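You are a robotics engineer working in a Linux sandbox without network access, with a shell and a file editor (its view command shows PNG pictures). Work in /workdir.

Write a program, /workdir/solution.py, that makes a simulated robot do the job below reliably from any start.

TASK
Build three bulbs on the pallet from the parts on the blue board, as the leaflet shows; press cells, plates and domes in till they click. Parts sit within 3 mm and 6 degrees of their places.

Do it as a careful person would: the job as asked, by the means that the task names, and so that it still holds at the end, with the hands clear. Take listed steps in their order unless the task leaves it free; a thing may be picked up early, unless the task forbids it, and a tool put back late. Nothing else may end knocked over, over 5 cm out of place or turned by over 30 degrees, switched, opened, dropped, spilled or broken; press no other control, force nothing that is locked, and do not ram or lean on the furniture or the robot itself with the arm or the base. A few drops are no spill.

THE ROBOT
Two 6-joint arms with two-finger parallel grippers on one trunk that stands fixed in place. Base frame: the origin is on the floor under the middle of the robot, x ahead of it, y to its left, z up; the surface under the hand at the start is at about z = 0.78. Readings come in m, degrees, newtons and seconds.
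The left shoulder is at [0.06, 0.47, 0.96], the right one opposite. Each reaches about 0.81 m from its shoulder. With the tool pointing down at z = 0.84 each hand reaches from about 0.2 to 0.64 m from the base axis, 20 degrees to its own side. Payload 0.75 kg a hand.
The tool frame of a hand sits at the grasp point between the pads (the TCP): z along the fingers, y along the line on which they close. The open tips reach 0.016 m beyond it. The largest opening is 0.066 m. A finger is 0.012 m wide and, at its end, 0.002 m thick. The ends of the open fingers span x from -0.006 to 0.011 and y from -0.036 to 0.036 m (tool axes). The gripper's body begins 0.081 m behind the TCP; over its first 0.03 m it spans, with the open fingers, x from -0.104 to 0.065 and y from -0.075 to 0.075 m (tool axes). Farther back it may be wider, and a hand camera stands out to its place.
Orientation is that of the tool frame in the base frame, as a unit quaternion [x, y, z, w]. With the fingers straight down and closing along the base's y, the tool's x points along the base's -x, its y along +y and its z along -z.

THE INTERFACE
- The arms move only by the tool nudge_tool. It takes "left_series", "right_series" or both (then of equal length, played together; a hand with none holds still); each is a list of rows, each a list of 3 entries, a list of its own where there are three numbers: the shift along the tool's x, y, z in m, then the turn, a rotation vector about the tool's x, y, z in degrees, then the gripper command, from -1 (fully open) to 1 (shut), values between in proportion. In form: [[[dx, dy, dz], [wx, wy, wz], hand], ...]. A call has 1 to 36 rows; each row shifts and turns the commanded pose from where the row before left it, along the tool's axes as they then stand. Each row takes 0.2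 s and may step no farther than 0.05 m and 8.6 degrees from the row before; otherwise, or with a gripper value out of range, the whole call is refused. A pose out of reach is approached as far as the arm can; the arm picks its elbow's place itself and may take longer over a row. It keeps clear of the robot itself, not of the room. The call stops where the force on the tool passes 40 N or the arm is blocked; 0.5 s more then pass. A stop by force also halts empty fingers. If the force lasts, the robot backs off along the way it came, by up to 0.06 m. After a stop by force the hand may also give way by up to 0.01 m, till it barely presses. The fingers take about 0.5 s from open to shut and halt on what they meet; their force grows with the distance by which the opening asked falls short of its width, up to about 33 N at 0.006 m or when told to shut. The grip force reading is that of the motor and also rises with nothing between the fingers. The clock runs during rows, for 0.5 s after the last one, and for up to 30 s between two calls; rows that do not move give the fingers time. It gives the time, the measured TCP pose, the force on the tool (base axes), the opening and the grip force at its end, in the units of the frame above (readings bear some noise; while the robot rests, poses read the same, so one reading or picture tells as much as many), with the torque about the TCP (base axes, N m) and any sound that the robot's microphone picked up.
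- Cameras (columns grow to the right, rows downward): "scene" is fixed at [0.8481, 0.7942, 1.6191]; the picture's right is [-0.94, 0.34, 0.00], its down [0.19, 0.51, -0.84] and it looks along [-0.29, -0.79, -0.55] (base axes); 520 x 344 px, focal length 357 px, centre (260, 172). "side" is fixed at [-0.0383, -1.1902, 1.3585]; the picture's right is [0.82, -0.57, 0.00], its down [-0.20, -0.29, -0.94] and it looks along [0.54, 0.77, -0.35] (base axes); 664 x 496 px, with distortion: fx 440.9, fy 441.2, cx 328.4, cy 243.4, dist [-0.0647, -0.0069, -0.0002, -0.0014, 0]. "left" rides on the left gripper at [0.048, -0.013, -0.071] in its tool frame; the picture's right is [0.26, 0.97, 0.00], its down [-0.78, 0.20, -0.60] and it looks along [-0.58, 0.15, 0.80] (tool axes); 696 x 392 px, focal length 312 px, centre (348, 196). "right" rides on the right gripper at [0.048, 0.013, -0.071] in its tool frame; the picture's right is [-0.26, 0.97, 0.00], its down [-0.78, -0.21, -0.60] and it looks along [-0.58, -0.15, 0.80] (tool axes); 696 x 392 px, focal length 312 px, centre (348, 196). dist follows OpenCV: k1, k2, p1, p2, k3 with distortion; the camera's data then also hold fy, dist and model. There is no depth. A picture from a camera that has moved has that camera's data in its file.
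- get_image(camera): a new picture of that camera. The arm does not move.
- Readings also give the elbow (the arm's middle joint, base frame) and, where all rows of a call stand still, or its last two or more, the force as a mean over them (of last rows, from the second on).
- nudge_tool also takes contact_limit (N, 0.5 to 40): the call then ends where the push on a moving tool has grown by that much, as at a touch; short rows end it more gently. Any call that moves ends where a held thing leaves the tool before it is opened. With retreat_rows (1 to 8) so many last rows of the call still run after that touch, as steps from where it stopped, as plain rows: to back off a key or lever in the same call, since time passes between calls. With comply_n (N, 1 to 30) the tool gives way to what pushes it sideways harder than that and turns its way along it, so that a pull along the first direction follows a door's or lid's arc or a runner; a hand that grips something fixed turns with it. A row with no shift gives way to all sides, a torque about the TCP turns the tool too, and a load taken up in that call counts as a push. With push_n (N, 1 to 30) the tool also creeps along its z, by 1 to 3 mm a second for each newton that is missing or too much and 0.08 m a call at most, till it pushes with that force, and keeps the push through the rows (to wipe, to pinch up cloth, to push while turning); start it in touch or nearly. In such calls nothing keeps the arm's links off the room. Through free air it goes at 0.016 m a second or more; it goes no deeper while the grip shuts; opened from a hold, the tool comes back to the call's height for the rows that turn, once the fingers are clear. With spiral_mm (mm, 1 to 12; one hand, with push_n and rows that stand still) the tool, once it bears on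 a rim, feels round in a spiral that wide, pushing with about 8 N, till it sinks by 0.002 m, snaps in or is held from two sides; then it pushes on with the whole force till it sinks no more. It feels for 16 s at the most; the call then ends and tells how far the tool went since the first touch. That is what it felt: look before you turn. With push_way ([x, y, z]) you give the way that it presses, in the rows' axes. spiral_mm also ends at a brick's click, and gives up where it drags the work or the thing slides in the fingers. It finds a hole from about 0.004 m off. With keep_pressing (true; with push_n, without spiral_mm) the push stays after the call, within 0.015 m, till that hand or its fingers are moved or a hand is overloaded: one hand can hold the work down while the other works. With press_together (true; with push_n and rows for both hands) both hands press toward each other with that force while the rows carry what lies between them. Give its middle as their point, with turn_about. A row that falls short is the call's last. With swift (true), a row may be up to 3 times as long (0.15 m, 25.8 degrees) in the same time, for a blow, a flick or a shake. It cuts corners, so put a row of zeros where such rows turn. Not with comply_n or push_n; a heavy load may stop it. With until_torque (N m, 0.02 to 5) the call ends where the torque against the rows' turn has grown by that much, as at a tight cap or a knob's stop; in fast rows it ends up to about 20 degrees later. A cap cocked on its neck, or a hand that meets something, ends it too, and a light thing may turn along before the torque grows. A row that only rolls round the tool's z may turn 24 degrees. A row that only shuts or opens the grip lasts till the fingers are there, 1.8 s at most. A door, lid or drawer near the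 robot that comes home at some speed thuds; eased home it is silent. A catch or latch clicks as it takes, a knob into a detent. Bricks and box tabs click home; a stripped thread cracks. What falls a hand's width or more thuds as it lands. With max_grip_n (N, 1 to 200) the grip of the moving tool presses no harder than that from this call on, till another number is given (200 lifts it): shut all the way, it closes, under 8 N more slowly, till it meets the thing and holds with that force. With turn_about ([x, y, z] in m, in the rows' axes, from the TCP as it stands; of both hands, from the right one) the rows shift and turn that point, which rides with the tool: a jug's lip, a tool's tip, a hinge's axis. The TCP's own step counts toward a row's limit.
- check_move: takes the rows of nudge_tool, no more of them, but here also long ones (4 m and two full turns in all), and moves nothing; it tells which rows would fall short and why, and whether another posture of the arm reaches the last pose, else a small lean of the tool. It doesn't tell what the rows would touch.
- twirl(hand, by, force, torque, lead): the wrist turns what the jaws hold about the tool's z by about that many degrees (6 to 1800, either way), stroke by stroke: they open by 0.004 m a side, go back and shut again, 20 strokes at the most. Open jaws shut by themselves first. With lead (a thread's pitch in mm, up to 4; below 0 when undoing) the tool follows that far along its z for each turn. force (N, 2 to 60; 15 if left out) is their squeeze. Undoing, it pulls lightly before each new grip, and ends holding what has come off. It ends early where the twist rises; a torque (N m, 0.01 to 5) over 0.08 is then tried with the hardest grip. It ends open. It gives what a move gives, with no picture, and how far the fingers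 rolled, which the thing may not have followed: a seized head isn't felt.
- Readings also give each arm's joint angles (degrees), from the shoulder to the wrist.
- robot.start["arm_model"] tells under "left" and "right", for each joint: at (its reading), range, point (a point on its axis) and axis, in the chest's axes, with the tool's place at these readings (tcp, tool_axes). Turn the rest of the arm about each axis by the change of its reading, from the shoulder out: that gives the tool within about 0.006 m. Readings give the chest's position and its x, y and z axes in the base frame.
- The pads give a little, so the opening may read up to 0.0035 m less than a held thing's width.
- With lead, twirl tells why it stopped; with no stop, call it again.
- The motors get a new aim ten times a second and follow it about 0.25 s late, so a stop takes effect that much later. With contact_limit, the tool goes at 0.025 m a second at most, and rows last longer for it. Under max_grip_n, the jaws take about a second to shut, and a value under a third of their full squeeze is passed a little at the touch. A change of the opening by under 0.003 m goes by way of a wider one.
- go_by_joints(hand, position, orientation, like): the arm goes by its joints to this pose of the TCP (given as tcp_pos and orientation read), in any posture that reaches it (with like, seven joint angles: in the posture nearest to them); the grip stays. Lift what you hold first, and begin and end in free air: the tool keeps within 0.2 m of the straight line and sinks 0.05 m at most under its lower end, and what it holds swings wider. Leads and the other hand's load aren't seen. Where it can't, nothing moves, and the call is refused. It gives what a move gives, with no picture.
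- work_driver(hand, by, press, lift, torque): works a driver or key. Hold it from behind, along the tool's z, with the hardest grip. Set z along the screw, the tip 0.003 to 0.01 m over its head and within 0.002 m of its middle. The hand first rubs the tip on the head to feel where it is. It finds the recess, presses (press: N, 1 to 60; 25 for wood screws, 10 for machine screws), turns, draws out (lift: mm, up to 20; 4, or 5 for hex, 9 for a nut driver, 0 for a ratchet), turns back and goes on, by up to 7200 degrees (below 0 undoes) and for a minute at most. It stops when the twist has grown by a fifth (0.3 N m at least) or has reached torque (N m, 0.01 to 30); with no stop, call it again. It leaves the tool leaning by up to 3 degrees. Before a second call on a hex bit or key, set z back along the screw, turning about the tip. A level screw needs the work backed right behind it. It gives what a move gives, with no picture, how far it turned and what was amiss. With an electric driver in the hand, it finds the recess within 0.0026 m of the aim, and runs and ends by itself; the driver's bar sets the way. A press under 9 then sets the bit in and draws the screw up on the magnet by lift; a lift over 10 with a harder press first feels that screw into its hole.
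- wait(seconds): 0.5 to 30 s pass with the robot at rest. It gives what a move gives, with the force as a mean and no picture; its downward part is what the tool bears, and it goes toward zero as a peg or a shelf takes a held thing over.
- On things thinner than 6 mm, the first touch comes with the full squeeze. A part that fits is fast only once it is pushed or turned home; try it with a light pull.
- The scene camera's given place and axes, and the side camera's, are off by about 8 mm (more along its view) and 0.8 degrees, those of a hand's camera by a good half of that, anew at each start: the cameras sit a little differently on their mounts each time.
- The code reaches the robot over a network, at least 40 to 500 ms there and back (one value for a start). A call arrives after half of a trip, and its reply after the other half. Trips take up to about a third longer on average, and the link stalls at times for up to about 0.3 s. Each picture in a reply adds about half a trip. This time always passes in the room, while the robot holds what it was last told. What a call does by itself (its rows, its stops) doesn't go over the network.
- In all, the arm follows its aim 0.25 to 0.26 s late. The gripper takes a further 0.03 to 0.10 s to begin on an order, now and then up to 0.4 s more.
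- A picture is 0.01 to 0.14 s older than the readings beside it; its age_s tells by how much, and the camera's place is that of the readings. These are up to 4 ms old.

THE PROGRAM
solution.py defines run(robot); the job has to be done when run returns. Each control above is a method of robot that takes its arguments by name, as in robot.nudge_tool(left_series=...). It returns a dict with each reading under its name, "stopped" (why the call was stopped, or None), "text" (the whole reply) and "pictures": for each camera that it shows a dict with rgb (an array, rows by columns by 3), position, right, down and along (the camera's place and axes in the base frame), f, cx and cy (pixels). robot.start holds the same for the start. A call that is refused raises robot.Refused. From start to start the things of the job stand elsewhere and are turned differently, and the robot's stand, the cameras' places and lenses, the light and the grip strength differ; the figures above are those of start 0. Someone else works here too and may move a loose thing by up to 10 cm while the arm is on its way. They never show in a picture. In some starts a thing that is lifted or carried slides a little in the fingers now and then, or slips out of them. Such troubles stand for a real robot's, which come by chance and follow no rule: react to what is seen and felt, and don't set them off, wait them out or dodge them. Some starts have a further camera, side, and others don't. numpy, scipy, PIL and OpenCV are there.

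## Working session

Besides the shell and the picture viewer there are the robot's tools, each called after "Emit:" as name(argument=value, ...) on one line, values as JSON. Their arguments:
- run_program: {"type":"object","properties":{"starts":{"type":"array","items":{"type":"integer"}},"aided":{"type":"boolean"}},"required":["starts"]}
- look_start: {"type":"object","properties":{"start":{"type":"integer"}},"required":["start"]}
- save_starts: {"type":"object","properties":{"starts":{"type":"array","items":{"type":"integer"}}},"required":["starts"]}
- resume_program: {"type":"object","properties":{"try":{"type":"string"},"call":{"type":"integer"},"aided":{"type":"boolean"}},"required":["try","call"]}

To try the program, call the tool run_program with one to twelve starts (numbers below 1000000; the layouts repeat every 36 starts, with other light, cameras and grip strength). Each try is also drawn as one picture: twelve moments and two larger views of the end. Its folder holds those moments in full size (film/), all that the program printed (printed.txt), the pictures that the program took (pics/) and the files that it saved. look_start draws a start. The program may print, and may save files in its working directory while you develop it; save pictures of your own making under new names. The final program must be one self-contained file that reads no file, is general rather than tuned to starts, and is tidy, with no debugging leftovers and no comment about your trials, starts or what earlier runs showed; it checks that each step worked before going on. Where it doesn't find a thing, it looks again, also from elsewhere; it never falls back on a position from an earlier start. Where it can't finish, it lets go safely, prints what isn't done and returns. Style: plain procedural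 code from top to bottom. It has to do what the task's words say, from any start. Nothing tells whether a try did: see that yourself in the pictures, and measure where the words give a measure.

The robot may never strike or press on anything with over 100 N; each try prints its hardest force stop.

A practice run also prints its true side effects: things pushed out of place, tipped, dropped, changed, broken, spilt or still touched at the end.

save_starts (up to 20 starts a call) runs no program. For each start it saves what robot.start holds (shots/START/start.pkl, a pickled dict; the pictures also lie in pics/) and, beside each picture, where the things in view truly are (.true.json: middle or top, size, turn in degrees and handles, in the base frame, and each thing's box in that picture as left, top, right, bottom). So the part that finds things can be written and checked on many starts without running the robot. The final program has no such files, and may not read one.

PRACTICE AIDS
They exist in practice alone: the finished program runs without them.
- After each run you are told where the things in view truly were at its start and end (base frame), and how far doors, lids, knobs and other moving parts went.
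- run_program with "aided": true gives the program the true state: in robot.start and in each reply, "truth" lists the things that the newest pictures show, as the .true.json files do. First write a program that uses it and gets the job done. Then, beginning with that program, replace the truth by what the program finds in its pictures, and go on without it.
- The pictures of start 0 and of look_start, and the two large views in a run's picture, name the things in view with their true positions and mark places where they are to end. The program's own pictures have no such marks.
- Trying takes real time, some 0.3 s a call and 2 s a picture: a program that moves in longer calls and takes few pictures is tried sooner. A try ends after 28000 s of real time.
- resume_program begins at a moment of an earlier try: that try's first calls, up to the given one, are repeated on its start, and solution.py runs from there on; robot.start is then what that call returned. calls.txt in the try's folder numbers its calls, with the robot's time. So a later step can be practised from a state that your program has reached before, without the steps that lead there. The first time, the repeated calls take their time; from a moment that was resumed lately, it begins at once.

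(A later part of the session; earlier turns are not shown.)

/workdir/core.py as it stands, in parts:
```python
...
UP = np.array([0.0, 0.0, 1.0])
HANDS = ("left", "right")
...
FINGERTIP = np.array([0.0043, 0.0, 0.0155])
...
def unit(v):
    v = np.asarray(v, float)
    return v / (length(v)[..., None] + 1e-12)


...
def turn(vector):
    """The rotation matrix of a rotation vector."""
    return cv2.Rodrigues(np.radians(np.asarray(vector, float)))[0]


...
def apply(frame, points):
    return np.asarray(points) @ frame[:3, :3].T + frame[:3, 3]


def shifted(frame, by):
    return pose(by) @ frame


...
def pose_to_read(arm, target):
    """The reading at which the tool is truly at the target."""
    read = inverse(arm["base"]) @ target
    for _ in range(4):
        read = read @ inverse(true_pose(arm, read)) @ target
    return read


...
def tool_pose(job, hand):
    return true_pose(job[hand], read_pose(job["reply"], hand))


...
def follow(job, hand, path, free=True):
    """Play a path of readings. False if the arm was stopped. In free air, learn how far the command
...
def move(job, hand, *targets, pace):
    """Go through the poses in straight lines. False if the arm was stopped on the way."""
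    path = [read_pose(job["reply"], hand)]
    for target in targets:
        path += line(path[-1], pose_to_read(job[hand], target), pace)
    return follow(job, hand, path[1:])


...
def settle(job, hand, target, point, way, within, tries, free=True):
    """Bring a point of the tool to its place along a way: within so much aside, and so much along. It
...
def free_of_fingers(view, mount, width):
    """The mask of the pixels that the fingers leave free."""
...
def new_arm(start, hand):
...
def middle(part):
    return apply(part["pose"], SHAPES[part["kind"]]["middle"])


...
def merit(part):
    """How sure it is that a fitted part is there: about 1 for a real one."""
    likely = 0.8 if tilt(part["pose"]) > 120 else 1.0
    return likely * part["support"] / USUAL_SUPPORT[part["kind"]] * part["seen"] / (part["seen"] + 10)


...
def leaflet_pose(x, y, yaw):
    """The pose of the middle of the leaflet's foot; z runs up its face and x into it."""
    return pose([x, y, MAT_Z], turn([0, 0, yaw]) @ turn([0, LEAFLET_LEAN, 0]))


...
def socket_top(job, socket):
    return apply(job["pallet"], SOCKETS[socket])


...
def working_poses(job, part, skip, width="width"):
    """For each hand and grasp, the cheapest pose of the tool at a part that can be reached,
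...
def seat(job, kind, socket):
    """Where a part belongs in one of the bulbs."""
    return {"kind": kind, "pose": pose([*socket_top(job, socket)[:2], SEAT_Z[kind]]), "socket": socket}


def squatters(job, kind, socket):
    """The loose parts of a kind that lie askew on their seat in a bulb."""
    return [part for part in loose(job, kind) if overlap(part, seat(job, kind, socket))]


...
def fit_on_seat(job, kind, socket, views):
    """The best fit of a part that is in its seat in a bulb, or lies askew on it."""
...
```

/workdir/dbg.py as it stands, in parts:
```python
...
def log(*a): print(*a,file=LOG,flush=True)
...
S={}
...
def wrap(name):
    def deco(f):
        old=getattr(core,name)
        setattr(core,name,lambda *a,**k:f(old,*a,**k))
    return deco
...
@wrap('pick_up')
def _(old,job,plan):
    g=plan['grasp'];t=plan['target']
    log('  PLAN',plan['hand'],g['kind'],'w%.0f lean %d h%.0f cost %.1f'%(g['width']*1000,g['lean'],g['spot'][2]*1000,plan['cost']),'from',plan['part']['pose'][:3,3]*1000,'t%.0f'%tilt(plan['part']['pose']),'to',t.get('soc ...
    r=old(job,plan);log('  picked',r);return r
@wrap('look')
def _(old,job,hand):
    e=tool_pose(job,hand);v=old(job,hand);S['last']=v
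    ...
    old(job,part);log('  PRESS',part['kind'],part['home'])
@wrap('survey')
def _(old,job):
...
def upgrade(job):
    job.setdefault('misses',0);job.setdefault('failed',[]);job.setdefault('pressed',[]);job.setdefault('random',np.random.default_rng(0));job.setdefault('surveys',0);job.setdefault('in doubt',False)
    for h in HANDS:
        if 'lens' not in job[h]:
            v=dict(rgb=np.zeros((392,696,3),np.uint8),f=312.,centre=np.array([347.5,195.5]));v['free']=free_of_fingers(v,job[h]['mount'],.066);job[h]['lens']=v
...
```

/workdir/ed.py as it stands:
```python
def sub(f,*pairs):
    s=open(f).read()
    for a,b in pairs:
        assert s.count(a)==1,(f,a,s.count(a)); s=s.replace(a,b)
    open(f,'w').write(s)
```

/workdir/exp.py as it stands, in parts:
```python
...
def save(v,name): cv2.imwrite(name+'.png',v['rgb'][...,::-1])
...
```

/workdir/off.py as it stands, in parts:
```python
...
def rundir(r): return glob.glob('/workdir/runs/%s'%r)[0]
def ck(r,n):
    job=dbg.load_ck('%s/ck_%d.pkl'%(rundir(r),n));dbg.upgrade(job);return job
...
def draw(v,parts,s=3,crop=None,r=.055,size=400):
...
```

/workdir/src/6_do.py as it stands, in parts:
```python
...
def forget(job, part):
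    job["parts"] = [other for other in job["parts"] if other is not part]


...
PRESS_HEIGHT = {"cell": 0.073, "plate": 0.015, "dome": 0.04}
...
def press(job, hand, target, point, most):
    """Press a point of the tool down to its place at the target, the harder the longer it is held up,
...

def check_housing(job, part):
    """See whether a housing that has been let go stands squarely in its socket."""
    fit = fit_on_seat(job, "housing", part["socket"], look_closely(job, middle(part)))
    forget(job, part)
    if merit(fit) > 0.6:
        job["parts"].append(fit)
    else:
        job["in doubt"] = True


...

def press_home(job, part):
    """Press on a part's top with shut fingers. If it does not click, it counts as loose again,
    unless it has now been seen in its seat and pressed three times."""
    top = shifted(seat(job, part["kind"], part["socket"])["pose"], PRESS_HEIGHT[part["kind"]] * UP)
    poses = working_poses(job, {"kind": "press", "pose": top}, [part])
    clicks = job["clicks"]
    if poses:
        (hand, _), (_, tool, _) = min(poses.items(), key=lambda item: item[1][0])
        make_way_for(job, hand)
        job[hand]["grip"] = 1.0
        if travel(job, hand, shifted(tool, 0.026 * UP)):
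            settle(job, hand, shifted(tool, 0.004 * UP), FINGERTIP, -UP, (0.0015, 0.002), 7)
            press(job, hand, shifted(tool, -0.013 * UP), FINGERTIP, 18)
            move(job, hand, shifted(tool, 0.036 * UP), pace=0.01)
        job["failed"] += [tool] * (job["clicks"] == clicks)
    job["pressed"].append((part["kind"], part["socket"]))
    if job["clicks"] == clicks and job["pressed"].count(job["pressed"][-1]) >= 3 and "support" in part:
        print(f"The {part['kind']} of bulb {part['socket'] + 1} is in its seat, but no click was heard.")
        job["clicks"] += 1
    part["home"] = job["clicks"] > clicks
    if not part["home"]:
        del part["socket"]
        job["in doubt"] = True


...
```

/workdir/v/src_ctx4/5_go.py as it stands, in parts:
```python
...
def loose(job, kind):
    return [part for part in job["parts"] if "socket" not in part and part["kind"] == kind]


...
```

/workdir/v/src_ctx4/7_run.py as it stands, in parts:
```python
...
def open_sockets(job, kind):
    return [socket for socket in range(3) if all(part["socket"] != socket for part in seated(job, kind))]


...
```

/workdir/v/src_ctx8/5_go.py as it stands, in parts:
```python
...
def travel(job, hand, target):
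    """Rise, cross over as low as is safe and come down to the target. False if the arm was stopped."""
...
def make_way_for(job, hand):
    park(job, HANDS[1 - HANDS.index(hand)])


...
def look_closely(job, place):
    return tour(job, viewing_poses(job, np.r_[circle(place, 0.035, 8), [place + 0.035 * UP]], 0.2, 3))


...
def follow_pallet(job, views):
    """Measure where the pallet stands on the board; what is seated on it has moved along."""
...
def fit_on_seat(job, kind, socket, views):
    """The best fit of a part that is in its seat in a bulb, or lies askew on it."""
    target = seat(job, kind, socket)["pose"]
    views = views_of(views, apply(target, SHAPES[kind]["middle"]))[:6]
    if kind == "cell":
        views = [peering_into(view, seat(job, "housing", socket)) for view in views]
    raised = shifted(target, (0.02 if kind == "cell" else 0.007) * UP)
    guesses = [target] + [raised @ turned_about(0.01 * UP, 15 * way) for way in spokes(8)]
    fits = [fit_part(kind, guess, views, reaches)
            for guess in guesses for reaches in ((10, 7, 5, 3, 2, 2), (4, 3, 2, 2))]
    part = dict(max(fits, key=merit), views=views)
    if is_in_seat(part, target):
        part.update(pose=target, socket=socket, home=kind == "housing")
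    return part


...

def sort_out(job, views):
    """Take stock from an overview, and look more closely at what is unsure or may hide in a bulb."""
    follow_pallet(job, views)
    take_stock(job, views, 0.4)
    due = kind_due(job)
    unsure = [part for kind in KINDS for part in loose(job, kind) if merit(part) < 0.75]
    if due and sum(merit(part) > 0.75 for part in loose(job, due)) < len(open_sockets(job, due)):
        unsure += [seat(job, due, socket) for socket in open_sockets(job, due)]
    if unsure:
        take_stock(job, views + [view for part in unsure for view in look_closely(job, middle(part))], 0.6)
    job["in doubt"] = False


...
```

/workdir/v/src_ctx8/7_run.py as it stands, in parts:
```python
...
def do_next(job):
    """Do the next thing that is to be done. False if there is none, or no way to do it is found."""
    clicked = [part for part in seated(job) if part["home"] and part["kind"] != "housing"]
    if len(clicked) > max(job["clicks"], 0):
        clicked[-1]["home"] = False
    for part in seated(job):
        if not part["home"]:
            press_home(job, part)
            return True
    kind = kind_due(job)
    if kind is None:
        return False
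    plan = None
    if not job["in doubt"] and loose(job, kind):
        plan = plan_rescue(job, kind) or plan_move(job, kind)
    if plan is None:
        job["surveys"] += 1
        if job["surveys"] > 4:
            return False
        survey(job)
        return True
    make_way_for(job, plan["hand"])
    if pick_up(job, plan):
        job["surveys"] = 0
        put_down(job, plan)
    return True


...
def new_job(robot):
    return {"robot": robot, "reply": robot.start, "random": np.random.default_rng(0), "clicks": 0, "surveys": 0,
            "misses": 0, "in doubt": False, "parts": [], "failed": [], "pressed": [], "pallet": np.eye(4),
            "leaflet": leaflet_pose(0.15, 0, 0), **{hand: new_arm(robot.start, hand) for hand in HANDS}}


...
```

```bash
cd /workdir; X="look pic|trace|NEW|arrive|refit" W=200 ./lg 044_start205 | head -80
```

```text
  PLAN left cell w40 lean 30 h60 cost 3.7 from [ 61.7 350.0 788.5] t0 to 0 t0 wrist [390.5 -37.2  34.0  71.3] [549.9   3.8  46.2  -7.3]
    settle True 4 calls miss [ 0.1  0.0 -0.4  0.2  1.2 -0.7] z 845.7
    grip 16.9
    hold pic 2 merit 0.63 seen 57 open 16.9 moved [-1.4 -0.3 -1.5 -0.2 -5.2 -0.0] err [-0.6  2.2  1.9] tilt 4.3/0 foot 828
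  picked True
    hold pic 3 merit 0.61 seen 55 open 16.9 moved [ 0.1  0.2 -0.2 -0.3 -0.1  0.2] err [-0.1  0.9  3.2] tilt 1.1/6 foot 892
    settle True 4 calls miss [ 0.2 -0.9  0.7 -0.9 -0.3  0.2] z 826.3
    settle True 1 calls miss [ 2.0  1.9 -4.4 -0.5 -0.1  0.5] z 821.4
    bear 2.0 miss [ 1.7  3.2 -2.1] F [ 9.6 -0.6 -1.4]
    bear 2.0 miss [1.7 2.8 0.5] F [ 3.4 -1.2  0.2]
  PUT cell aim [3.0 1.8] True foot [-0.2  1.4 11.0] open 16.9
  CLOSE [ 58.0  95.0 874.0] from pic 4
   TRUTH white housing [  1.0  -0.0 849.0] tilt 0 yaw 53.0 z [0.813, 0.885]
   TRUTH wired cell [ -0.0   1.0 841.0] tilt 0 yaw 138.0 z [0.805, 0.878]
    onseat cell 0 views 3 merit 0.72 True [-2.2 -0.7  1.8] tilt 2.9 err [-0.3 -1.1  0.7] tilt 2.9/0 foot 805
  PLAN right cell w40 lean 15 h60 cost 0.8 from [-32.8 123.0 788.6] t0 to 1 t0 wrist [493.9 -12.5  54.5  47.7] [457.4  -0.3  49.6   0.9]
    settle True 6 calls miss [-0.8 -0.1  0.5 -1.0  0.4 -0.2] z 845.0
    grip 16.9
    hold pic 8 merit 0.96 seen 81 open 16.9 moved [-0.3  0.5  0.5 -0.5  1.6  0.2] err [-2.2 -0.6  1.1] tilt 1.1/2 foot 828
  picked True
    hold pic 9 merit 0.99 seen 81 open 16.9 moved [-0.0 -0.0  0.6 -0.1  0.4  0.0] err [ 0.1 -1.2  0.9] tilt 0.5/1 foot 908
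    settle True 6 calls miss [-0.1 -0.4  0.9  0.2  0.0 -0.2] z 826.1
    settle False 1 calls miss [-1.6 -1.8 -6.5 -0.1  0.3 -0.4] z 823.5
    bear 2.0 miss [-2.4 -0.3 -9.0] F [3.5 1.3 6.2]
  PUT cell aim [-3.0  1.7] False foot [-1.4  3.5 20.5] open 16.9
  CLOSE [ 58.0   0.0 874.0] from pic 10
   TRUTH white housing [ -0.0  -0.0 849.0] tilt 0 yaw 23.0 z [0.813, 0.885]
   TRUTH wired cell [  5.0  -5.0 853.0] tilt 13 yaw 46.0 z [0.814, 0.892]
    onseat cell 1 views 3 merit 0.74 False [-2.2  2.2 15.2] tilt 15.1 err [-1.7 -0.8  0.9] tilt 15.1/13 foot 814
    settle True 3 calls miss [ 1.1 -0.1  0.0 -0.6  0.5 -0.1] z 876.0
  stir 0 tip [ 2.2 -9.6  2.0]
   TRUTH white housing [  4.0  -0.0 851.0] tilt 6 yaw 23.0 z [0.811, 0.892]
   TRUTH wired cell [ 11.0  -4.0 854.0] tilt 18 yaw 46.0 z [0.815, 0.893]
  stir 1 tip [-6.5 11.3  0.6]
   TRUTH white housing [ -0.0  -0.0 849.0] tilt 0 yaw 22.0 z [0.813, 0.885]
   TRUTH wired cell [  6.0  -2.0 853.0] tilt 11 yaw 43.0 z [0.814, 0.892]
  stir 2 tip [  4.8 -13.1   1.4]
   TRUTH white housing [  4.0  -0.0 851.0] tilt 6 yaw 23.0 z [0.811, 0.891]
   TRUTH wired cell [ 10.0  -0.0 854.0] tilt 15 yaw 41.0 z [0.814, 0.893]
  stir 3 tip [-3.6  1.3 -2.9]
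   TRUTH white housing [  3.0   2.0 851.0] tilt 5 yaw 20.0 z [0.811, 0.891]
   TRUTH wired cell [  6.0   8.0 853.0] tilt 16 yaw 9.0 z [0.813, 0.893]
  CLOSE [ 58.0   0.0 874.0] from pic 17
   TRUTH white housing [ -0.0  -0.0 849.0] tilt 0 yaw 20.0 z [0.813, 0.885]
   TRUTH wired cell [  2.0  -0.0 841.0] tilt 0 yaw 9.0 z [0.805, 0.878]
  PLAN right cell w40 lean 0 h60 cost 1.5 from [-19.9   2.7 788.3] t0 to 2 t0 wrist [449.9  -0.3  60.8 -91.5] [458.8   0.0  65.5   1.1]
    settle True 11 calls miss [ 0.0  0.4 -1.7 -0.0  0.1 -0.0] z 846.8
    grip 16.9
    hold pic 21 merit 0.54 seen 60 open 16.9 moved [-0.1 -0.1  1.1  0.0 -1.8  0.0] err [-0.1  2.7 -0.7] tilt 1.9/2 foot 826
  picked True
    hold pic 22 merit 0.42 seen 63 open 16.9 moved [-0.2 -1.1  2.5  1.2 -0.2  0.0] err [ 2.1  0.0 -0.7] tilt 1.2/1 foot 904
    settle True 3 calls miss [ 0.1  0.8 -1.3  0.4  0.5  0.2] z 828.3
    settle True 1 calls miss [-1.3 -1.3 -5.5 -0.4  0.6  0.1] z 822.5
    bear 2.0 miss [-1.5 -0.5 -8.2] F [-3.6  0.7  1.7]
  PUT cell aim [ 0.0 -3.5] False foot [ 1.0 -2.3 19.7] open 16.9
  CLOSE [ 58.0 -95.0 874.0] from pic 23
   TRUTH white housing [ -0.0  -0.0 849.0] tilt 0 yaw -121.0 z [0.813, 0.885]
   TRUTH wired cell [  7.0   5.0 854.0] tilt 16 yaw -174.0 z [0.814, 0.893]
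    onseat cell 2 views 3 merit 0.48 False [ 0.6 -1.3 16.1] tilt 13.1 
    settle True 3 calls miss [ 0.2 -0.2 -1.4 -0.4  0.3 -0.1] z 877.4
  stir 0 tip [12.9  3.5 -2.8]
   TRUTH white housing [  1.0   2.0 850.0] tilt 4 yaw -120.0 z [0.812, 0.889]
   TRUTH wired cell [  6.0  10.0 854.0] tilt 21 yaw -171.0 z [0.813, 0.894]
  stir 1 tip [-12.0  -9.1  -0.5]
   TRUTH white housing [  1.0  -0.0 849.0] tilt 0 yaw -126.0 z [0.813, 0.885]
   TRUTH wired cell [ -0.0   1.0 841.0] tilt 0 yaw 158.0 z [0.805, 0.878]
  stir 2 tip [11.1  8.2 -3.0]
   TRUTH white housing [  1.0  -0.0 849.0] tilt 0 yaw -126.0 z [0.813, 0.885]
   TRUTH wired cell [ -0.0   1.0 841.0] tilt 0 yaw 158.0 z [0.805, 0.878]
  stir 3 tip [-13.5  -5.8   0.5]
   TRUTH white housing [  1.0  -2.0 850.0] tilt 5 yaw -114.0 z [0.811, 0.89]
   TRUTH wired cell [ -0.0  -4.0 842.0] tilt 11 yaw -166.0 z [0.804, 0.881]
  CLOSE [ 58.0 -95.0 874.0] from pic 30
   TRUTH white housing [ -0.0   1.0 849.0] tilt 0 yaw -113.0 z [0.813, 0.885]
   TRUTH wired cell [ -1.0   1.0 841.0] tilt 0 yaw -168.0 z [0.805, 0.878]
```

```bash
cd /workdir; ls runs/044_start205/ | grep ck; cat > t.py <<'E'
from off import *
r='044_start205'
cks=sorted(int(f.split('_')[-1][:-4]) for f in glob.glob(rundir(r)+'/ck_*.pkl'))
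rows=[]
for n in cks[1:]:
    job=ck(r,n);p=job['parts'][-1];V=p['views']
    rows.append(np.hstack([draw(v,[p],3,apply(p['pose'],.05*UP),.045,330) for v in V]))
    raw=[dict(v,free=free_of_fingers(v,job[v['hand']]['mount'],.066)) for v in V]
    for s in range(3):
        f=core.fit_on_seat(job,'cell',s,raw);print(n,s,'merit %.2f'%merit(f),f['seen'],'top',(apply(f['pose'],.06*UP)-socket_top(job,s))[:2]*1000)
Image.fromarray(np.vstack(rows)).save('/workdir/v/a.png')
E
python3 t.py; grep -h "onseat cell" runs/03*/log.txt runs/041*/log.txt | cut -c1-120 | head -30
```

```text
ck_219.pkl
ck_248.pkl
ck_298.pkl
248 0 merit 0.83 171 top [0.0 0.0]
248 1 merit 0.74 229 top [  6.6 -10.8]
248 2 merit 0.52 18 top [-5.2  5.3]
298 0 merit 0.00 0 top [0.0 0.0]
298 1 merit 0.76 84 top [-0.4 -0.4]
298 2 merit 0.48 234 top [10.6  8.0]
    onseat cell 2 views 6 merit 0.22 False [-8.7  3.8 10.1] tilt 9.7 
    onseat cell 2 views 6 merit 0.12 False [-0.1  4.2 16.6] tilt 15.7 
    onseat cell 2 views 6 merit 0.07 False [ 0.1  1.3 22.8] tilt 14.0 
    onseat cell 0 views 6 merit 0.18 False [-5.2  1.5 11.7] tilt 6.3 
    onseat cell 0 views 6 merit 0.09 False [-2.5  5.5 24.1] tilt 18.0 
    onseat cell 0 views 6 merit 0.11 False [ 3.5 -3.8 15.0] tilt 21.6 
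    onseat cell 0 views 6 merit 0.13 False [-2.9  1.9 22.8] tilt 16.9 
    onseat cell 0 views 6 merit 0.14 False [-5.0  3.8 14.0] tilt 16.2 
    onseat cell 0 views 6 merit 0.16 False [ 0.5 10.5 10.5] tilt 10.4 
    onseat cell 0 views 6 merit 0.08 False [-2.4  5.9 22.2] tilt 19.9 
    onseat cell 0 views 6 merit 0.23 False [-1.6  8.2 11.9] tilt 7.4 
    onseat cell 0 views 6 merit 0.15 False [-0.9  0.3  4.9] tilt 0.8 
    onseat cell 0 views 6 merit 0.08 False [ 3.7 -1.2 12.8] tilt 12.2 
    onseat cell 0 views 6 merit 0.12 False [-1.5 -1.5 -4.5] tilt 0.8 
    onseat cell 2 views 6 merit 0.09 False [ 0.9 -1.3 17.8] tilt 14.9 
```

View /workdir/v/a.png

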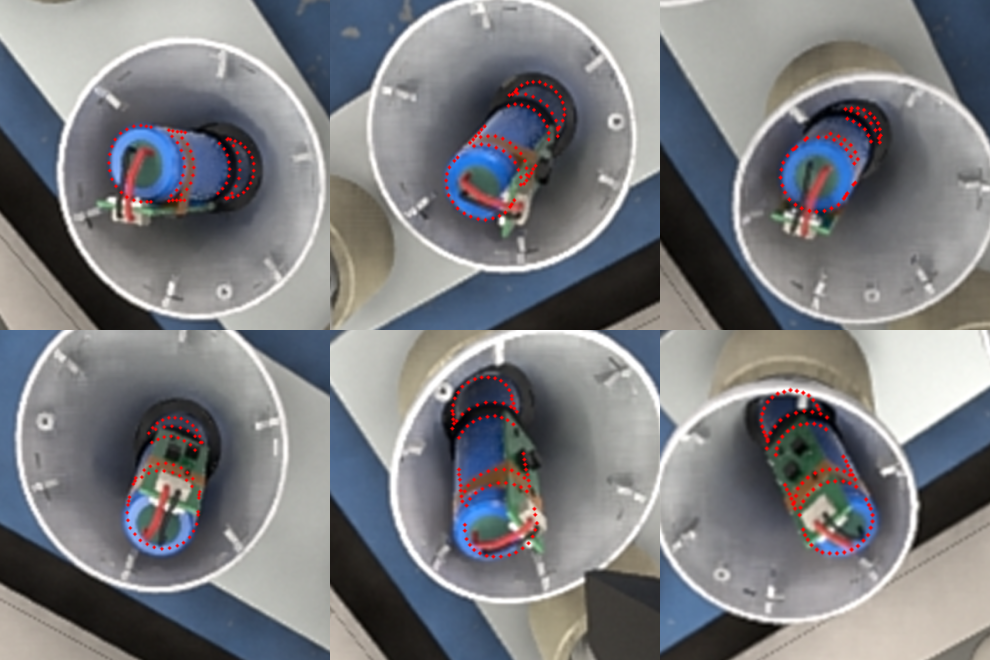

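```bash
cd /workdir; python3 - <<'E'
from ed import sub
sub('src/5_go.py',
('''    """The best fit of a part that is in its seat in a bulb, or lies askew on it."""
''','''    """The best fit of a part that is in its seat in a bulb, or lies askew on it.
    Less is asked of a cell, whose circuit board hides much of what the housing's mouth shows."""
'''),
('''    part = dict(max(fits, key=merit), views=views)
''','''    part = dict(max(fits, key=merit), views=views)
    if kind == "cell":
        part["support"] *= 1.8 * part["seen"] / (part["seen"] + 40)
'''),
('''def sort_out(job, views):
    """Take stock from an overview, and look more closely at what is unsure or may hide in a bulb."""
    follow_pallet(job, views)
''','''def forget_missing_housings(job, views):
    """Count a socket as empty again if its housing, while still open, is no longer seen in it."""
    for socket in set(open_sockets(job, "plate")) - set(open_sockets(job, "housing")):
        fit = fit_on_seat(job, "housing", socket, views)
        if fit["seen"] > 200 and merit(fit) < 0.3:
            job["parts"] = [part for part in job["parts"] if part.get("socket") != socket]


def sort_out(job, views):
    """Take stock from an overview, and look more closely at what is unsure or may hide in a bulb."""
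    follow_pallet(job, views)
    forget_missing_housings(job, views)
'''))
sub('src/6_do.py',
('''def check_housing(job, part):
    """See whether a housing that has been let go stands squarely in its socket."""
    fit = fit_on_seat(job, "housing", part["socket"], look_closely(job, middle(part)))
    forget(job, part)
    if merit(fit) > 0.6:
        job["parts"].append(fit)
    else:
        job["in doubt"] = True
''','''def check_seat(job, part, socket):
    """See whether a part that has been left at a bulb is squarely in its seat, askew on it or gone."""
    fit = fit_on_seat(job, part["kind"], socket, look_closely(job, middle(part)))
    if merit(fit) > 0.6:
        forget(job, part)
        job["parts"].append(fit)
    else:
        part.pop("socket", None)
        job["in doubt"] = True
'''),
("            check_housing(job, part)\n","            check_seat(job, part, part[\"socket\"])\n"),
('''def press_home(job, part):
    """Press on a part's top with shut fingers. If it does not click, it counts as loose again,
    unless it has now been seen in its seat and pressed three times."""
    top = shifted(seat(job, part["kind"], part["socket"])["pose"], PRESS_HEIGHT[part["kind"]] * UP)
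    poses = working_poses(job, {"kind": "press", "pose": top}, [part])
    clicks = job["clicks"]
    if poses:
        (hand, _), (_, tool, _) = min(poses.items(), key=lambda item: item[1][0])
        make_way_for(job, hand)
        job[hand]["grip"] = 1.0
        if travel(job, hand, shifted(tool, 0.026 * UP)):
            settle(job, hand, shifted(tool, 0.004 * UP), FINGERTIP, -UP, (0.0015, 0.002), 7)
            press(job, hand, shifted(tool, -0.013 * UP), FINGERTIP, 18)
            move(job, hand, shifted(tool, 0.036 * UP), pace=0.01)
        job["failed"] += [tool] * (job["clicks"] == clicks)
    job["pressed"].append((part["kind"], part["socket"]))
    if job["clicks"] == clicks and job["pressed"].count(job["pressed"][-1]) >= 3 and "support" in part:
        print(f"The {part['kind']} of bulb {part['socket'] + 1} is in its seat, but no click was heard.")
        job["clicks"] += 1
    part["home"] = job["clicks"] > clicks
    if not part["home"]:
        del part["socket"]
        job["in doubt"] = True
''','''def hover_over(job, part, socket):
    """Bring shut fingers over a bulb. Gives the hand, or None if none gets there, and its pose
    with the tips where the top of the part belongs."""
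    top = shifted(seat(job, part["kind"], socket)["pose"], PRESS_HEIGHT[part["kind"]] * UP)
    poses = working_poses(job, {"kind": "press", "pose": top}, [part])
    if not poses:
        return None, top
    (hand, _), (_, tool, _) = min(poses.items(), key=lambda item: item[1][0])
    make_way_for(job, hand)
    job[hand]["grip"] = 1.0
    return hand if travel(job, hand, shifted(tool, 0.026 * UP)) else None, tool


def press_home(job, part):
    """Press on a part's top with shut fingers. If it does not click, look how it lies,
    unless it has now been seen in its seat and pressed three times."""
    clicks, socket = job["clicks"], part["socket"]
    hand, tool = hover_over(job, part, socket)
    if hand:
        settle(job, hand, shifted(tool, 0.004 * UP), FINGERTIP, -UP, (0.0015, 0.002), 7)
        press(job, hand, shifted(tool, -0.013 * UP), FINGERTIP, 18)
        move(job, hand, shifted(tool, 0.036 * UP), pace=0.01)
    part["home"] = job["clicks"] > clicks
    if part["home"]:
        return
    job["failed"].append(tool)
    job["pressed"] += [(part["kind"], socket)] * ("support" in part)
    if job["pressed"].count((part["kind"], socket)) < 3:
        check_seat(job, part, socket)
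    else:
        print(f"The {part['kind']} of bulb {socket + 1} is in its seat, but no click was heard.")
        job["clicks"] += 1
        part["home"] = True


def stir(job, cell, socket):
    """Run shut fingers round the inside of a housing, so that a cell that sticks askew in it comes free and drops."""
    job["stirred"].append(socket)
    hand, tool = hover_over(job, cell, socket)
    if hand:
        away = unit((socket_top(job, socket) - apply(cell["pose"], 0.06 * UP)) * [1, 1, 0])
        angles, sense = np.arange(0, 401, 20), (-1) ** len(job["stirred"])
        radii = np.interp(angles, (0, 90, 320, 400), (0.012, 0.02, 0.02, 0.012))
        ring = [shifted(tool, 0.005 * tool[:3, 2] * [1, 1, 0] + radius * turn(sense * angle * UP) @ away)
                for angle, radius in zip(angles, radii)]
        if settle(job, hand, ring[0], FINGERTIP, -UP, (0.002, 0.0015), 7):
            follow(job, hand, [pose_to_read(job[hand], place) for place in ring], free=False)
        move(job, hand, shifted(tool_pose(job, hand), 0.036 * UP), pace=0.01)
    check_seat(job, cell, socket)
'''))
sub('src/7_run.py',
('''    plan = None
    if not job["in doubt"] and loose(job, kind):
''','''    for socket in open_sockets(job, "cell"):
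        if squatters(job, "cell", socket) and not job["in doubt"] and job["stirred"].count(socket) < 6:
            stir(job, squatters(job, "cell", socket)[0], socket)
            return True
    plan = None
    if not job["in doubt"] and loose(job, kind):
'''),
('''"misses": 0, "in doubt": False, "parts": [], "failed": [], "pressed": [], "pallet": np.eye(4),
            "leaflet": leaflet_pose(0.15, 0, 0), **{hand: new_arm(robot.start, hand) for hand in HANDS}}''',
'''"misses": 0, "in doubt": False, "parts": [], "failed": [], "pressed": [], "stirred": [],
            "pallet": np.eye(4), "leaflet": leaflet_pose(0.15, 0, 0),
            **{hand: new_arm(robot.start, hand) for hand in HANDS}}'''))
sub('dbg.py',
("job.setdefault('misses',0);","job.setdefault('stirred',[]);job.setdefault('misses',0);"),
('''def _(old,job,plan):
    r=old(job,plan);log('  PUT',''','''def _(old,job,plan):
    key=(plan['target']['kind'],plan['target'].get('socket'))
    if key[1] is not None and key[0] in S.get('sabotage',{}) and key not in S.setdefault('done',[]) and key[1] in S['sabotage'][key[0]][1]:
        S['done'].append(key);a=np.random.uniform(0,6.28);plan['aim']=plan['aim']+S['sabotage'][key[0]][0]*np.array([np.cos(a),np.sin(a),0])
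        r=old(job,plan);log('  SABOTAGE',key,r);return True
    r=old(job,plan);log('  PUT','''),
("@wrap('survey')","""@wrap('stir')
def _(old,job,cell,socket):
    log('  STIR',socket);old(job,cell,socket)
@wrap('survey')"""))
E
./build.sh; python3 lint.py; cat fake.py | head -40; ls runs/03[157]_*/ck_*.pkl runs/034_*/ck_*.pkl | sed 's/runs.//;s/.ck_/:/;s/.pkl//' | sort -t: -k1,1 -k2,2n | awk -F: '!s[$1]++' | tr '\n' ' '
```

```text
unused [] dups []
move UNDEFINED {'pace', 'targets'}
"""offline smoke test with a kinematic stand-in for the robot"""
from off import *
import sys
class Fake:
    class Refused(Exception): pass
    def __init__(s,job):
        s.job=job;s.start=job['reply'];s.r=dict(job['reply']);s.P={h:job[h]['aim'] for h in HANDS};s.snapped=False
    def nudge_tool(s,**a):
        h=[k for k in HANDS if k+'_series' in a][0];rows=a[h+'_series'];assert 1<=len(rows)<=36
        for sh,v,g in rows:
            assert np.linalg.norm(sh)<=.05 and np.linalg.norm(v)<=8.6 and -1<=g<=1,(sh,v,g);s.P[h]=s.P[h]@pose(sh,turn(v))
        held=s.job[h]['held'];w=(1-g)*.033
        if held: w=np.mean(held['grasp']['reads'])
        else: s.snapped=False if g<1 else s.snapped
        r=dict(s.r,stopped=None,heard=None,text='');r[h+'_tcp_pos']=s.P[h][:3,3].tolist();r[h+'_orientation']=Rotation.from_matrix(s.P[h][:3,:3]).as_quat().tolist();r[h+'_opening']=w
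        if 'bear_down' in [sys._getframe(i).f_code.co_name for i in range(6)] and (not held or held['kind'] in('plate','dome')): r['heard']='snap'
        s.r=r;return r
    def get_image(s,camera):
        return dict(heard=None,pictures={camera:dict(rgb=np.zeros((392,696,3),np.uint8),f=312.,cx=348,cy=196,**dict(zip(('right','down','along','position'),(s.P[camera]@s.job[camera]['read_mount'])[:3].T)))})
r,n=sys.argv[1].split(':');job=dbg.load_ck('/workdir/runs/%s/ck_%s.pkl'%(r,n),False);dbg.upgrade(job);job['robot']=dbg.Counted(Fake(job));dbg.S['job']=job;job['robot'].truth=None
core.refit=lambda p,v:True;core.play=lambda a,r:np.full(6,1e-4)
for h in HANDS: job[h].update(slack=np.zeros(6),bias=np.zeros(6))
k=[0]
def fos(job,kind,socket,views):
    k[0]+=kind=='dome';p=dict(seat(job,kind,socket),seen=200,support=.9,views=[],home=kind=='housing')
    if k[0]==1: del p['socket'];p['pose']=shifted(p['pose'],[0,.01,.005])
    return p
core.fit_on_seat=fos;core.new_job=lambda r:job;core.set_up=lambda j:True
core.run(job['robot']);print(job['robot'].n)
job['left']['held']={'kind':'dome','pose':pose(),'grasp':GRASPS[-8]};set_down_anywhere(job,'left');print(job['robot'].n)
031_start101:40 031_start103:44 031_start73:44 031_start75:44 031_start78:42 031_start79:40 031_start80:40 031_start84:44 031_start86:42 031_start96:44 031_start98:44 031_start99:42 034_start109:76 034_start111:48 034_start112:48 034_start114:48 034_start115:48 034_start116:48 034_start119:48 034_start120:48 034_start122:48 034_start130:48 034_start132:48 034_start134:48 035_start145:48 035_start146:48 035_start148:48 035_start149:48 035_start150:48 035_start170:48 035_start171:48 035_start173:48 035_start175:48 035_start177:48 035_start178:48 037_start181:48 037_start190:55 037_start193:48 037_start195:48 037_start196:48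 037_start197:48 037_start198:48 037_start199:56 037_start200:48 037_start201:49 037_start203:55 
```

```bash
cd /workdir; time python3 pl.py 034_start111:48 034_start115:48 034_start116:48 034_start119:48 034_start120:48 034_start122:48 034_start130:48 034_start132:48 035_start145:48 035_start146:48 035_start148:48 035_start149:48 035_start150:48 035_start170:48 035_start171:48 035_start173:48 035_start175:48 035_start177:48 035_start178:48 037_start190:55 037_start193:48 037_start195:48 037_start196:48 037_start197:48 037_start198:48 037_start199:56 037_start200:48 037_start201:49 037_start203:55 041_start212:54 041_start205:48 2>&1 | sed 's/0[0-9][0-9]_start//; s/ | /|/g' | cut -c1-330; python3 fake.py 037_start193:48 | tail -3
```

```text
 3 111 29s: Hl>1 L30 c2|Hl>0 L20 c0|Hl>(-90,12) L10 c6|Hr>2 L0 c0|Cr t42>(0,-311) L-60 c12|Cr>1 L15 c1|Cl>0 L15 c1|Cr>2 L0 c1|Pr>1 L15 c1|Pl>0 L15 c1|Pr>2 L0 c0|Dr>1 L15 c4|Dr>(-20,84) L30 c13|Dl>0 L15 c4|Dr>2 L0 c3
 7 115 17s: Hl>0 L30 c6|Hl>(-20,84) L30 c8|Hr>1 L30 c1|Hl>(-20,84) L30 c8|Hr>2 L30 c1|Cl>0 L30 c6|Cr>1 L30 c5|Cr>2 L15 c1|Pr>0 L45 c5|Pr>1 L30 c1|Pr>2 L15 c1|Dr>1 L15 c6|Dr>2 L15 c4|NONE(dome [(array([ -20.0, -427.0]), 2)])
 8 116 20s: Hl>0 L30 c2|Hl>(-20,0) L30 c10|Hl>(-10,120) L20 c13|Hr>1 L30 c6|Hr>2 L20 c1|Cl>0 L30 c3|Cr>1 L30 c3|Cr>2 L30 c5|Pl>0 L30 c3|Pr>1 L30 c2|Pr>2 L15 c2|Dr>(-30,12) L15 c26|Dl>0 L-15 c19|Dr>1 L-15 c12|Dr>2 L15 c4
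11 119 15s: Hr>0 L30 c5|Hr>1 L20 c0|Hl>(-90,240) L20 c6|Hr>2 L20 c0|Cr>0 L30 c2|Cr>1 L30 c4|Cl>(-90,240) L45 c12|Cr>2 L15 c3|Pr>0 L15 c1|Pr>1 L15 c0|Pr>2 L0 c0|Dr>0 L15 c4|Dr>1 L15 c4|Dr>2 L0 c3
12 120 16s: Hl>0 L30 c3|Hr>1 L30 c7|Hln t72>(-20,84) L65 c11|Hr>2 L0 c0|Cl>0 L30 c4|Cr>1 L15 c2|Cr>2 L15 c2|Pr>0 L15 c1|Pr>1 L0 c0|Pr>2 L-15 c0|Dr>0 L15 c4|Dr>1 L0 c3|Dr>2 L0 c3
14 122 19s: Hr>0 L30 c3|Hl>(-80,240) L10 c7|Hr>1 L30 c1|Hl>(-80,240) L30 c11|Hr>2 L30 c1|Cr>0 L30 c2|Cr>1 L15 c1|Cr>2 L0 c1|Pr>0 L30 c1|Pr>1 L15 c1|Pr>2 L0 c0|Dr>0 L15 c6|Dr>1 L15 c4|Dr>2 L0 c3
22 130 12s: Hln t73>1 L65 c5|Hl>0 L20 c1|Hr>2 L20 c1|Cl>1 L30 c3|Cl>0 L15 c2|Cr>2 L30 c8|Pr>1 L15 c1|Pl>0 L15 c2|Pr>2 L0 c0|Dr>1 L15 c4|Dr>(-20,84) L30 c13|Dl>0 L15 c4|Dr>2 L0 c4
24 132 26s: Hl>0 L30 c3|Hl>(-20,144) L20 c6|Hr>2 L10 c0|Hr>1 L20 c6|Cr t47>(-90,-275) L-60 c16|Cr>0 L15 c1|Cr>2 L0 c0|Cr>1 L0 c2|Pr>0 L15 c1|Pr>1 L0 c0|Pr>2 L0 c0|Dr>0 L15 c4|Dr>1 L0 c3|Dr>2 L0 c3
 1 145 18s: Hl>1 L30 c3|Hl>0 L20 c1|Hl t65>(-20,96) L30 c17|Hr>2 L20 c1|Cl>0 L15 c1|Cl>1 L30 c3|Cr>2 L15 c1|Pl>0 L15 c2|Pr>1 L15 c0|Pr>2 L0 c0|Dr>(-30,12) L-15 c12|Dl>0 L15 c5|Dr>1 L15 c4|Dr>2 L0 c4
 2 146 20s: Hln t73>0 L65 c6|Hr>1 L30 c4|Hr>2 L20 c7|Cl>0 L30 c3|Cl>(-90,144) L15 c7|Cr>1 L0 c1|Cr>2 L0 c0|Pr>0 L30 c2|Pr>1 L15 c1|Pr>2 L0 c0|Dr>0 L15 c5|Dr>1 L0 c3|Dr>2 L0 c3
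 4 148 29s: Cr t42>(0,-348) L-60 c13|Hl>0 L30 c3|Hln t73>(19,180) L65 c12|Hr>2 L20 c1|Hrn t73>1 L75 c11|Cr>0 L30 c2|Cr>1 L30 c2|Cr>2 L0 c1|Pr>0 L15 c1|Pr>1 L0 c0|Pr>2 L0 c0|Dr>0 L15 c4|Dr>1 L0 c3|Dr>2 L0 c3
 5 149 15s: Hl>0 L30 c1|Hln t72>1 L65 c8|Hln t73>(-90,240) L65 c13|Hr>2 L30 c3|Cl>0 L30 c2|Cr>1 L15 c1|Cr>2 L0 c1|Pr>0 L30 c2|Pr>1 L15 c0|Pr>2 L0 c0|Dr>0 L15 c6|Dr>1 L15 c4|Dr>2 L0 c3
 6 150 34s: Hl>0 L30 c3|Hr>2 L20 c6|Hr>1 L30 c2|Cl>0 L30 c4|Cl t93>(-110,300 lying) L-88 c26|Cl t92>(-20,84) L60 c13|Cr>2 L15 c2|Cr>1 L30 c8|Pr>0 L15 c0|Pr>1 L0 c0|Pr>2 L0 c0|Dr>0 L15 c4|Dr>1 L0 c3|Dr>2 L-15 c4
26 170 17s: Hln t79>0 L65 c6|Hr>1 L30 c2|Hl>(-20,84) L30 c6|Hr>2 L0 c0|Cl t90>(-10,348) L-60 c16|Cl>0 L30 c4|Cr>1 L15 c1|Cr>2 L0 c1|Pr>0 L15 c1|Pr>1 L0 c0|Pr>2 L-15 c0|Dr>0 L15 c4|Dr>1 L0 c3|Dr>2 L0 c3
27 171 30s: Cr t41>(-90,-179) L75 c17|Hln t72>0 L65 c7|Hl>(-90,240) L0 c8|Hr>1 L30 c3|Hl>(-20,144) L30 c11|Hr>2 L30 c1|Cl>(-30,144) L30 c10|Cr>0 L30 c3|Cr>1 L15 c2|Cr>2 L15 c1|Pr>0 L30 c2|Pr>1 L15 c2|Pr>2 L15 c1|Dr>0 L-15 c11|Dr>1 L15 c4|Dr>2 L15 c4
29 173 36s: Hl>(-30,144) L30 c11|Hl>(19,204) L30 c17|Hr>0 L30 c7|Hr>1 L30 c3|Hr>2 L30 c1|Cl t86>(-30,144) L-45 c13|Cl>(-90,240) L0 c9|Cr>0 L30 c6|Cr>1 L30 c4|Cr>2 L15 c1|Pr>0 L30 c2|Pr>1 L15 c2|Pr>2 L15 c1|Dr>0 L-15 c12|Dr>1 L15 c4|Dr>2 L15 c4
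31 175 17s: Hl>0 L30 c5|Hr>1 L30 c3|Hln t73>(-20,84) L65 c11|Hr>2 L10 c0|Cr>0 L30 c2|Cr>1 L15 c1|Cr>2 L0 c1|Pr>0 L30 c1|Pr>1 L15 c1|Pr>2 L0 c0|Dr>0 L15 c6|Dr>1 L15 c4|Dr>2 L0 c4
33 177 15s: Hr>0 L30 c3|Hr>1 L20 c1|Hl>(-90,240) L30 c8|Hr>2 L20 c0|Cr>0 L30 c6|Cr>1 L15 c1|Cr>2 L0 c0|Pr>0 L15 c2|Pr>1 L-15 c1|Pr>2 L0 c0|Dr>0 L15 c5|Dr>1 L15 c4|Dr>2 L0 c4
34 178 18s: Hl>0 L20 c1|Hl>1 L30 c3|Hln t72>(-20,-71) L65 c17|Hr>2 L0 c0|Cl>0 L15 c1|Cr>1 L15 c1|Cr>2 L0 c1|Pr>1 L15 c1|Pl>0 L15 c2|Pr>2 L0 c0|Dr>(-30,12) L-15 c12|Dl>0 L15 c5|Dr>1 L15 c4|Dr>2 L0 c4
10 190 16s: Hl>(-30,240) L30 c9|Hr>2 L10 c0|Hr>1 L10 c0|Hr>0 L30 c1|Cl>(-90,240) L15 c6|Cr>2 L0 c1|Cr>1 L30 c3|Cr>0 L30 c5|Pr>2 L-30 c1|Pr>1 L-15 c1|Pr>0 L0 c0|Dr>0 L0 c3|Dr>2 L0 c4|Dr>1 L0 c3
13 193 19s: Hr>0 L30 c1|Hr>1 L20 c1|Hl>(-90,240) L0 c6|Hr>2 L20 c1|Cr>0 L15 c1|Cr>1 L0 c1|Cr>2 L0 c0|Pr>0 L-30 c1|Pr>1 L-15 c0|Pr>2 L-15 c0|Dr>0 L15 c4|Dr>1 L0 c3|Dr>2 L0 c3
15 195 14s: Hr>2 L0 c0|Hr>1 L20 c1|Hr>0 L30 c3|Cr>2 L15 c1|Cl>(-30,144) L45 c11|Cr>1 L0 c0|Cr>0 L30 c6|Pr>0 L15 c0|Pr>2 L-15 c0|Pr>1 L0 c0|Dr>0 L15 c4|Dr>2 L0 c3|Dr>1 L0 c3
16 196 23s: Hr>0 L30 c3|Hr>1 L30 c1|Hl>(-90,240) L30 c8|Hr>2 L20 c1|Cl>(-90,240) L0 c7|Cr>0 L30 c2|Cr>1 L0 c1|Cr>2 L0 c0|Pr>0 L15 c0|Pr>1 L0 c0|Pr>2 L0 c0|Dr>0 L15 c4|Dr>1 L0 c4|Dr>2 L0 c3
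17 197 19s: Hl>0 L30 c2|Hl>(-20,84) L20 c7|Hr>1 L20 c0|Hl>(-20,84) L20 c7|Hr>2 L20 c1|Cl>0 L30 c3|Cr>1 L15 c1|Cr>2 L0 c1|Pr>0 L-30 c3|Pr>1 L15 c1|Pr>2 L0 c0|Dr>0 L15 c10|Dr>1 L15 c4|Dr>2 L0 c4
18 198 16s: Hl>0 L30 c3|Hl>(-90,240) L0 c6|Hr>2 L20 c1|Hr>1 L30 c7|Cr>0 L15 c1|Cr>2 L0 c0|Cr>1 L0 c1|Pr>0 L15 c0|Pr>2 L-15 c0|Pr>1 L0 c0|Dr>0 L15 c4|Dr>2 L-15 c4|Dr>1 L0 c3
19 199 17s: Hl>0 L30 c3|Hl>(-20,144) L10 c6|Hr>2 L10 c0|Hr>1 L20 c0|Cl>0 L30 c4|Cr>1 L0 c1|Cr>2 L0 c0|Pr>0 L15 c0|Pr>1 L0 c0|Pr>2 L-15 c0|Dr>0 L15 c4|Dr>1 L0 c3|Dr>2 L0 c3
20 200 13s: Hl>0 L30 c1|Hl>1 L30 c7|Hl>(-20,84) L20 c6|Hr>2 L10 c0|Cl>0 L30 c2|Cr>1 L15 c1|Cr>2 L0 c0|Pr>0 L30 c1|Pr>1 L-15 c1|Pr>2 L0 c0|Dr>0 L15 c6|Dr>1 L-15 c4|Dr>2 L0 c4
21 201 15s: Hl>0 L20 c1|Hl>1 L30 c3|Hr>2 L30 c2|Cl>0 L15 c1|Cl>1 L30 c3|Cr>2 L15 c2|Pl>0 L30 c1|Pr>1 L15 c1|Pr>2 L0 c0|Dr>0 L-15 c11|Dr>1 L15 c4|Dr>2 L0 c3
23 203 17s: Hl>1 L30 c3|Hl>0 L20 c1|Hr>2 L20 c0|Cl>1 L30 c3|Cl>0 L15 c1|Cl>(-90,84) L0 c7|Cr>2 L15 c1|Pr>1 L15 c1|Pl>0 L30 c2|Pr>2 L0 c0|Dr>1 L15 c4|Dr>(-20,84) L30 c13|Dl>0 L15 c4|Dr>2 L0 c4
32 212 14s: Hr>0 L30 c3|Hl>(-60,228) L30 c12|Hr>1 L20 c1|Hr>2 L0 c0|Cr>0 L30 c8|Cr>1 L15 c1|Cr>2 L15 c1|Pr>0 L15 c2|Pr>1 L15 c1|Pr>2 L0 c0|Dr>0 L15 c5|Dr>1 L15 c5|Dr>2 L0 c3
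25 205 12s: Hl>0 L30 c3|Hr>2 L20 c6|Hr>1 L30 c3|Cl>0 L30 c4|Cr>1 L15 c1|Cr>2 L0 c1|Pr>0 L15 c1|Pr>1 L0 c0|Pr>2 L0 c0|Dr>0 L15 c4|Dr>1 L0 c3|Dr>2 L0 c3
All three bulbs are built.
308
345
real	5m12.952s
user	9m51.995s
sys	0m7.099s
```

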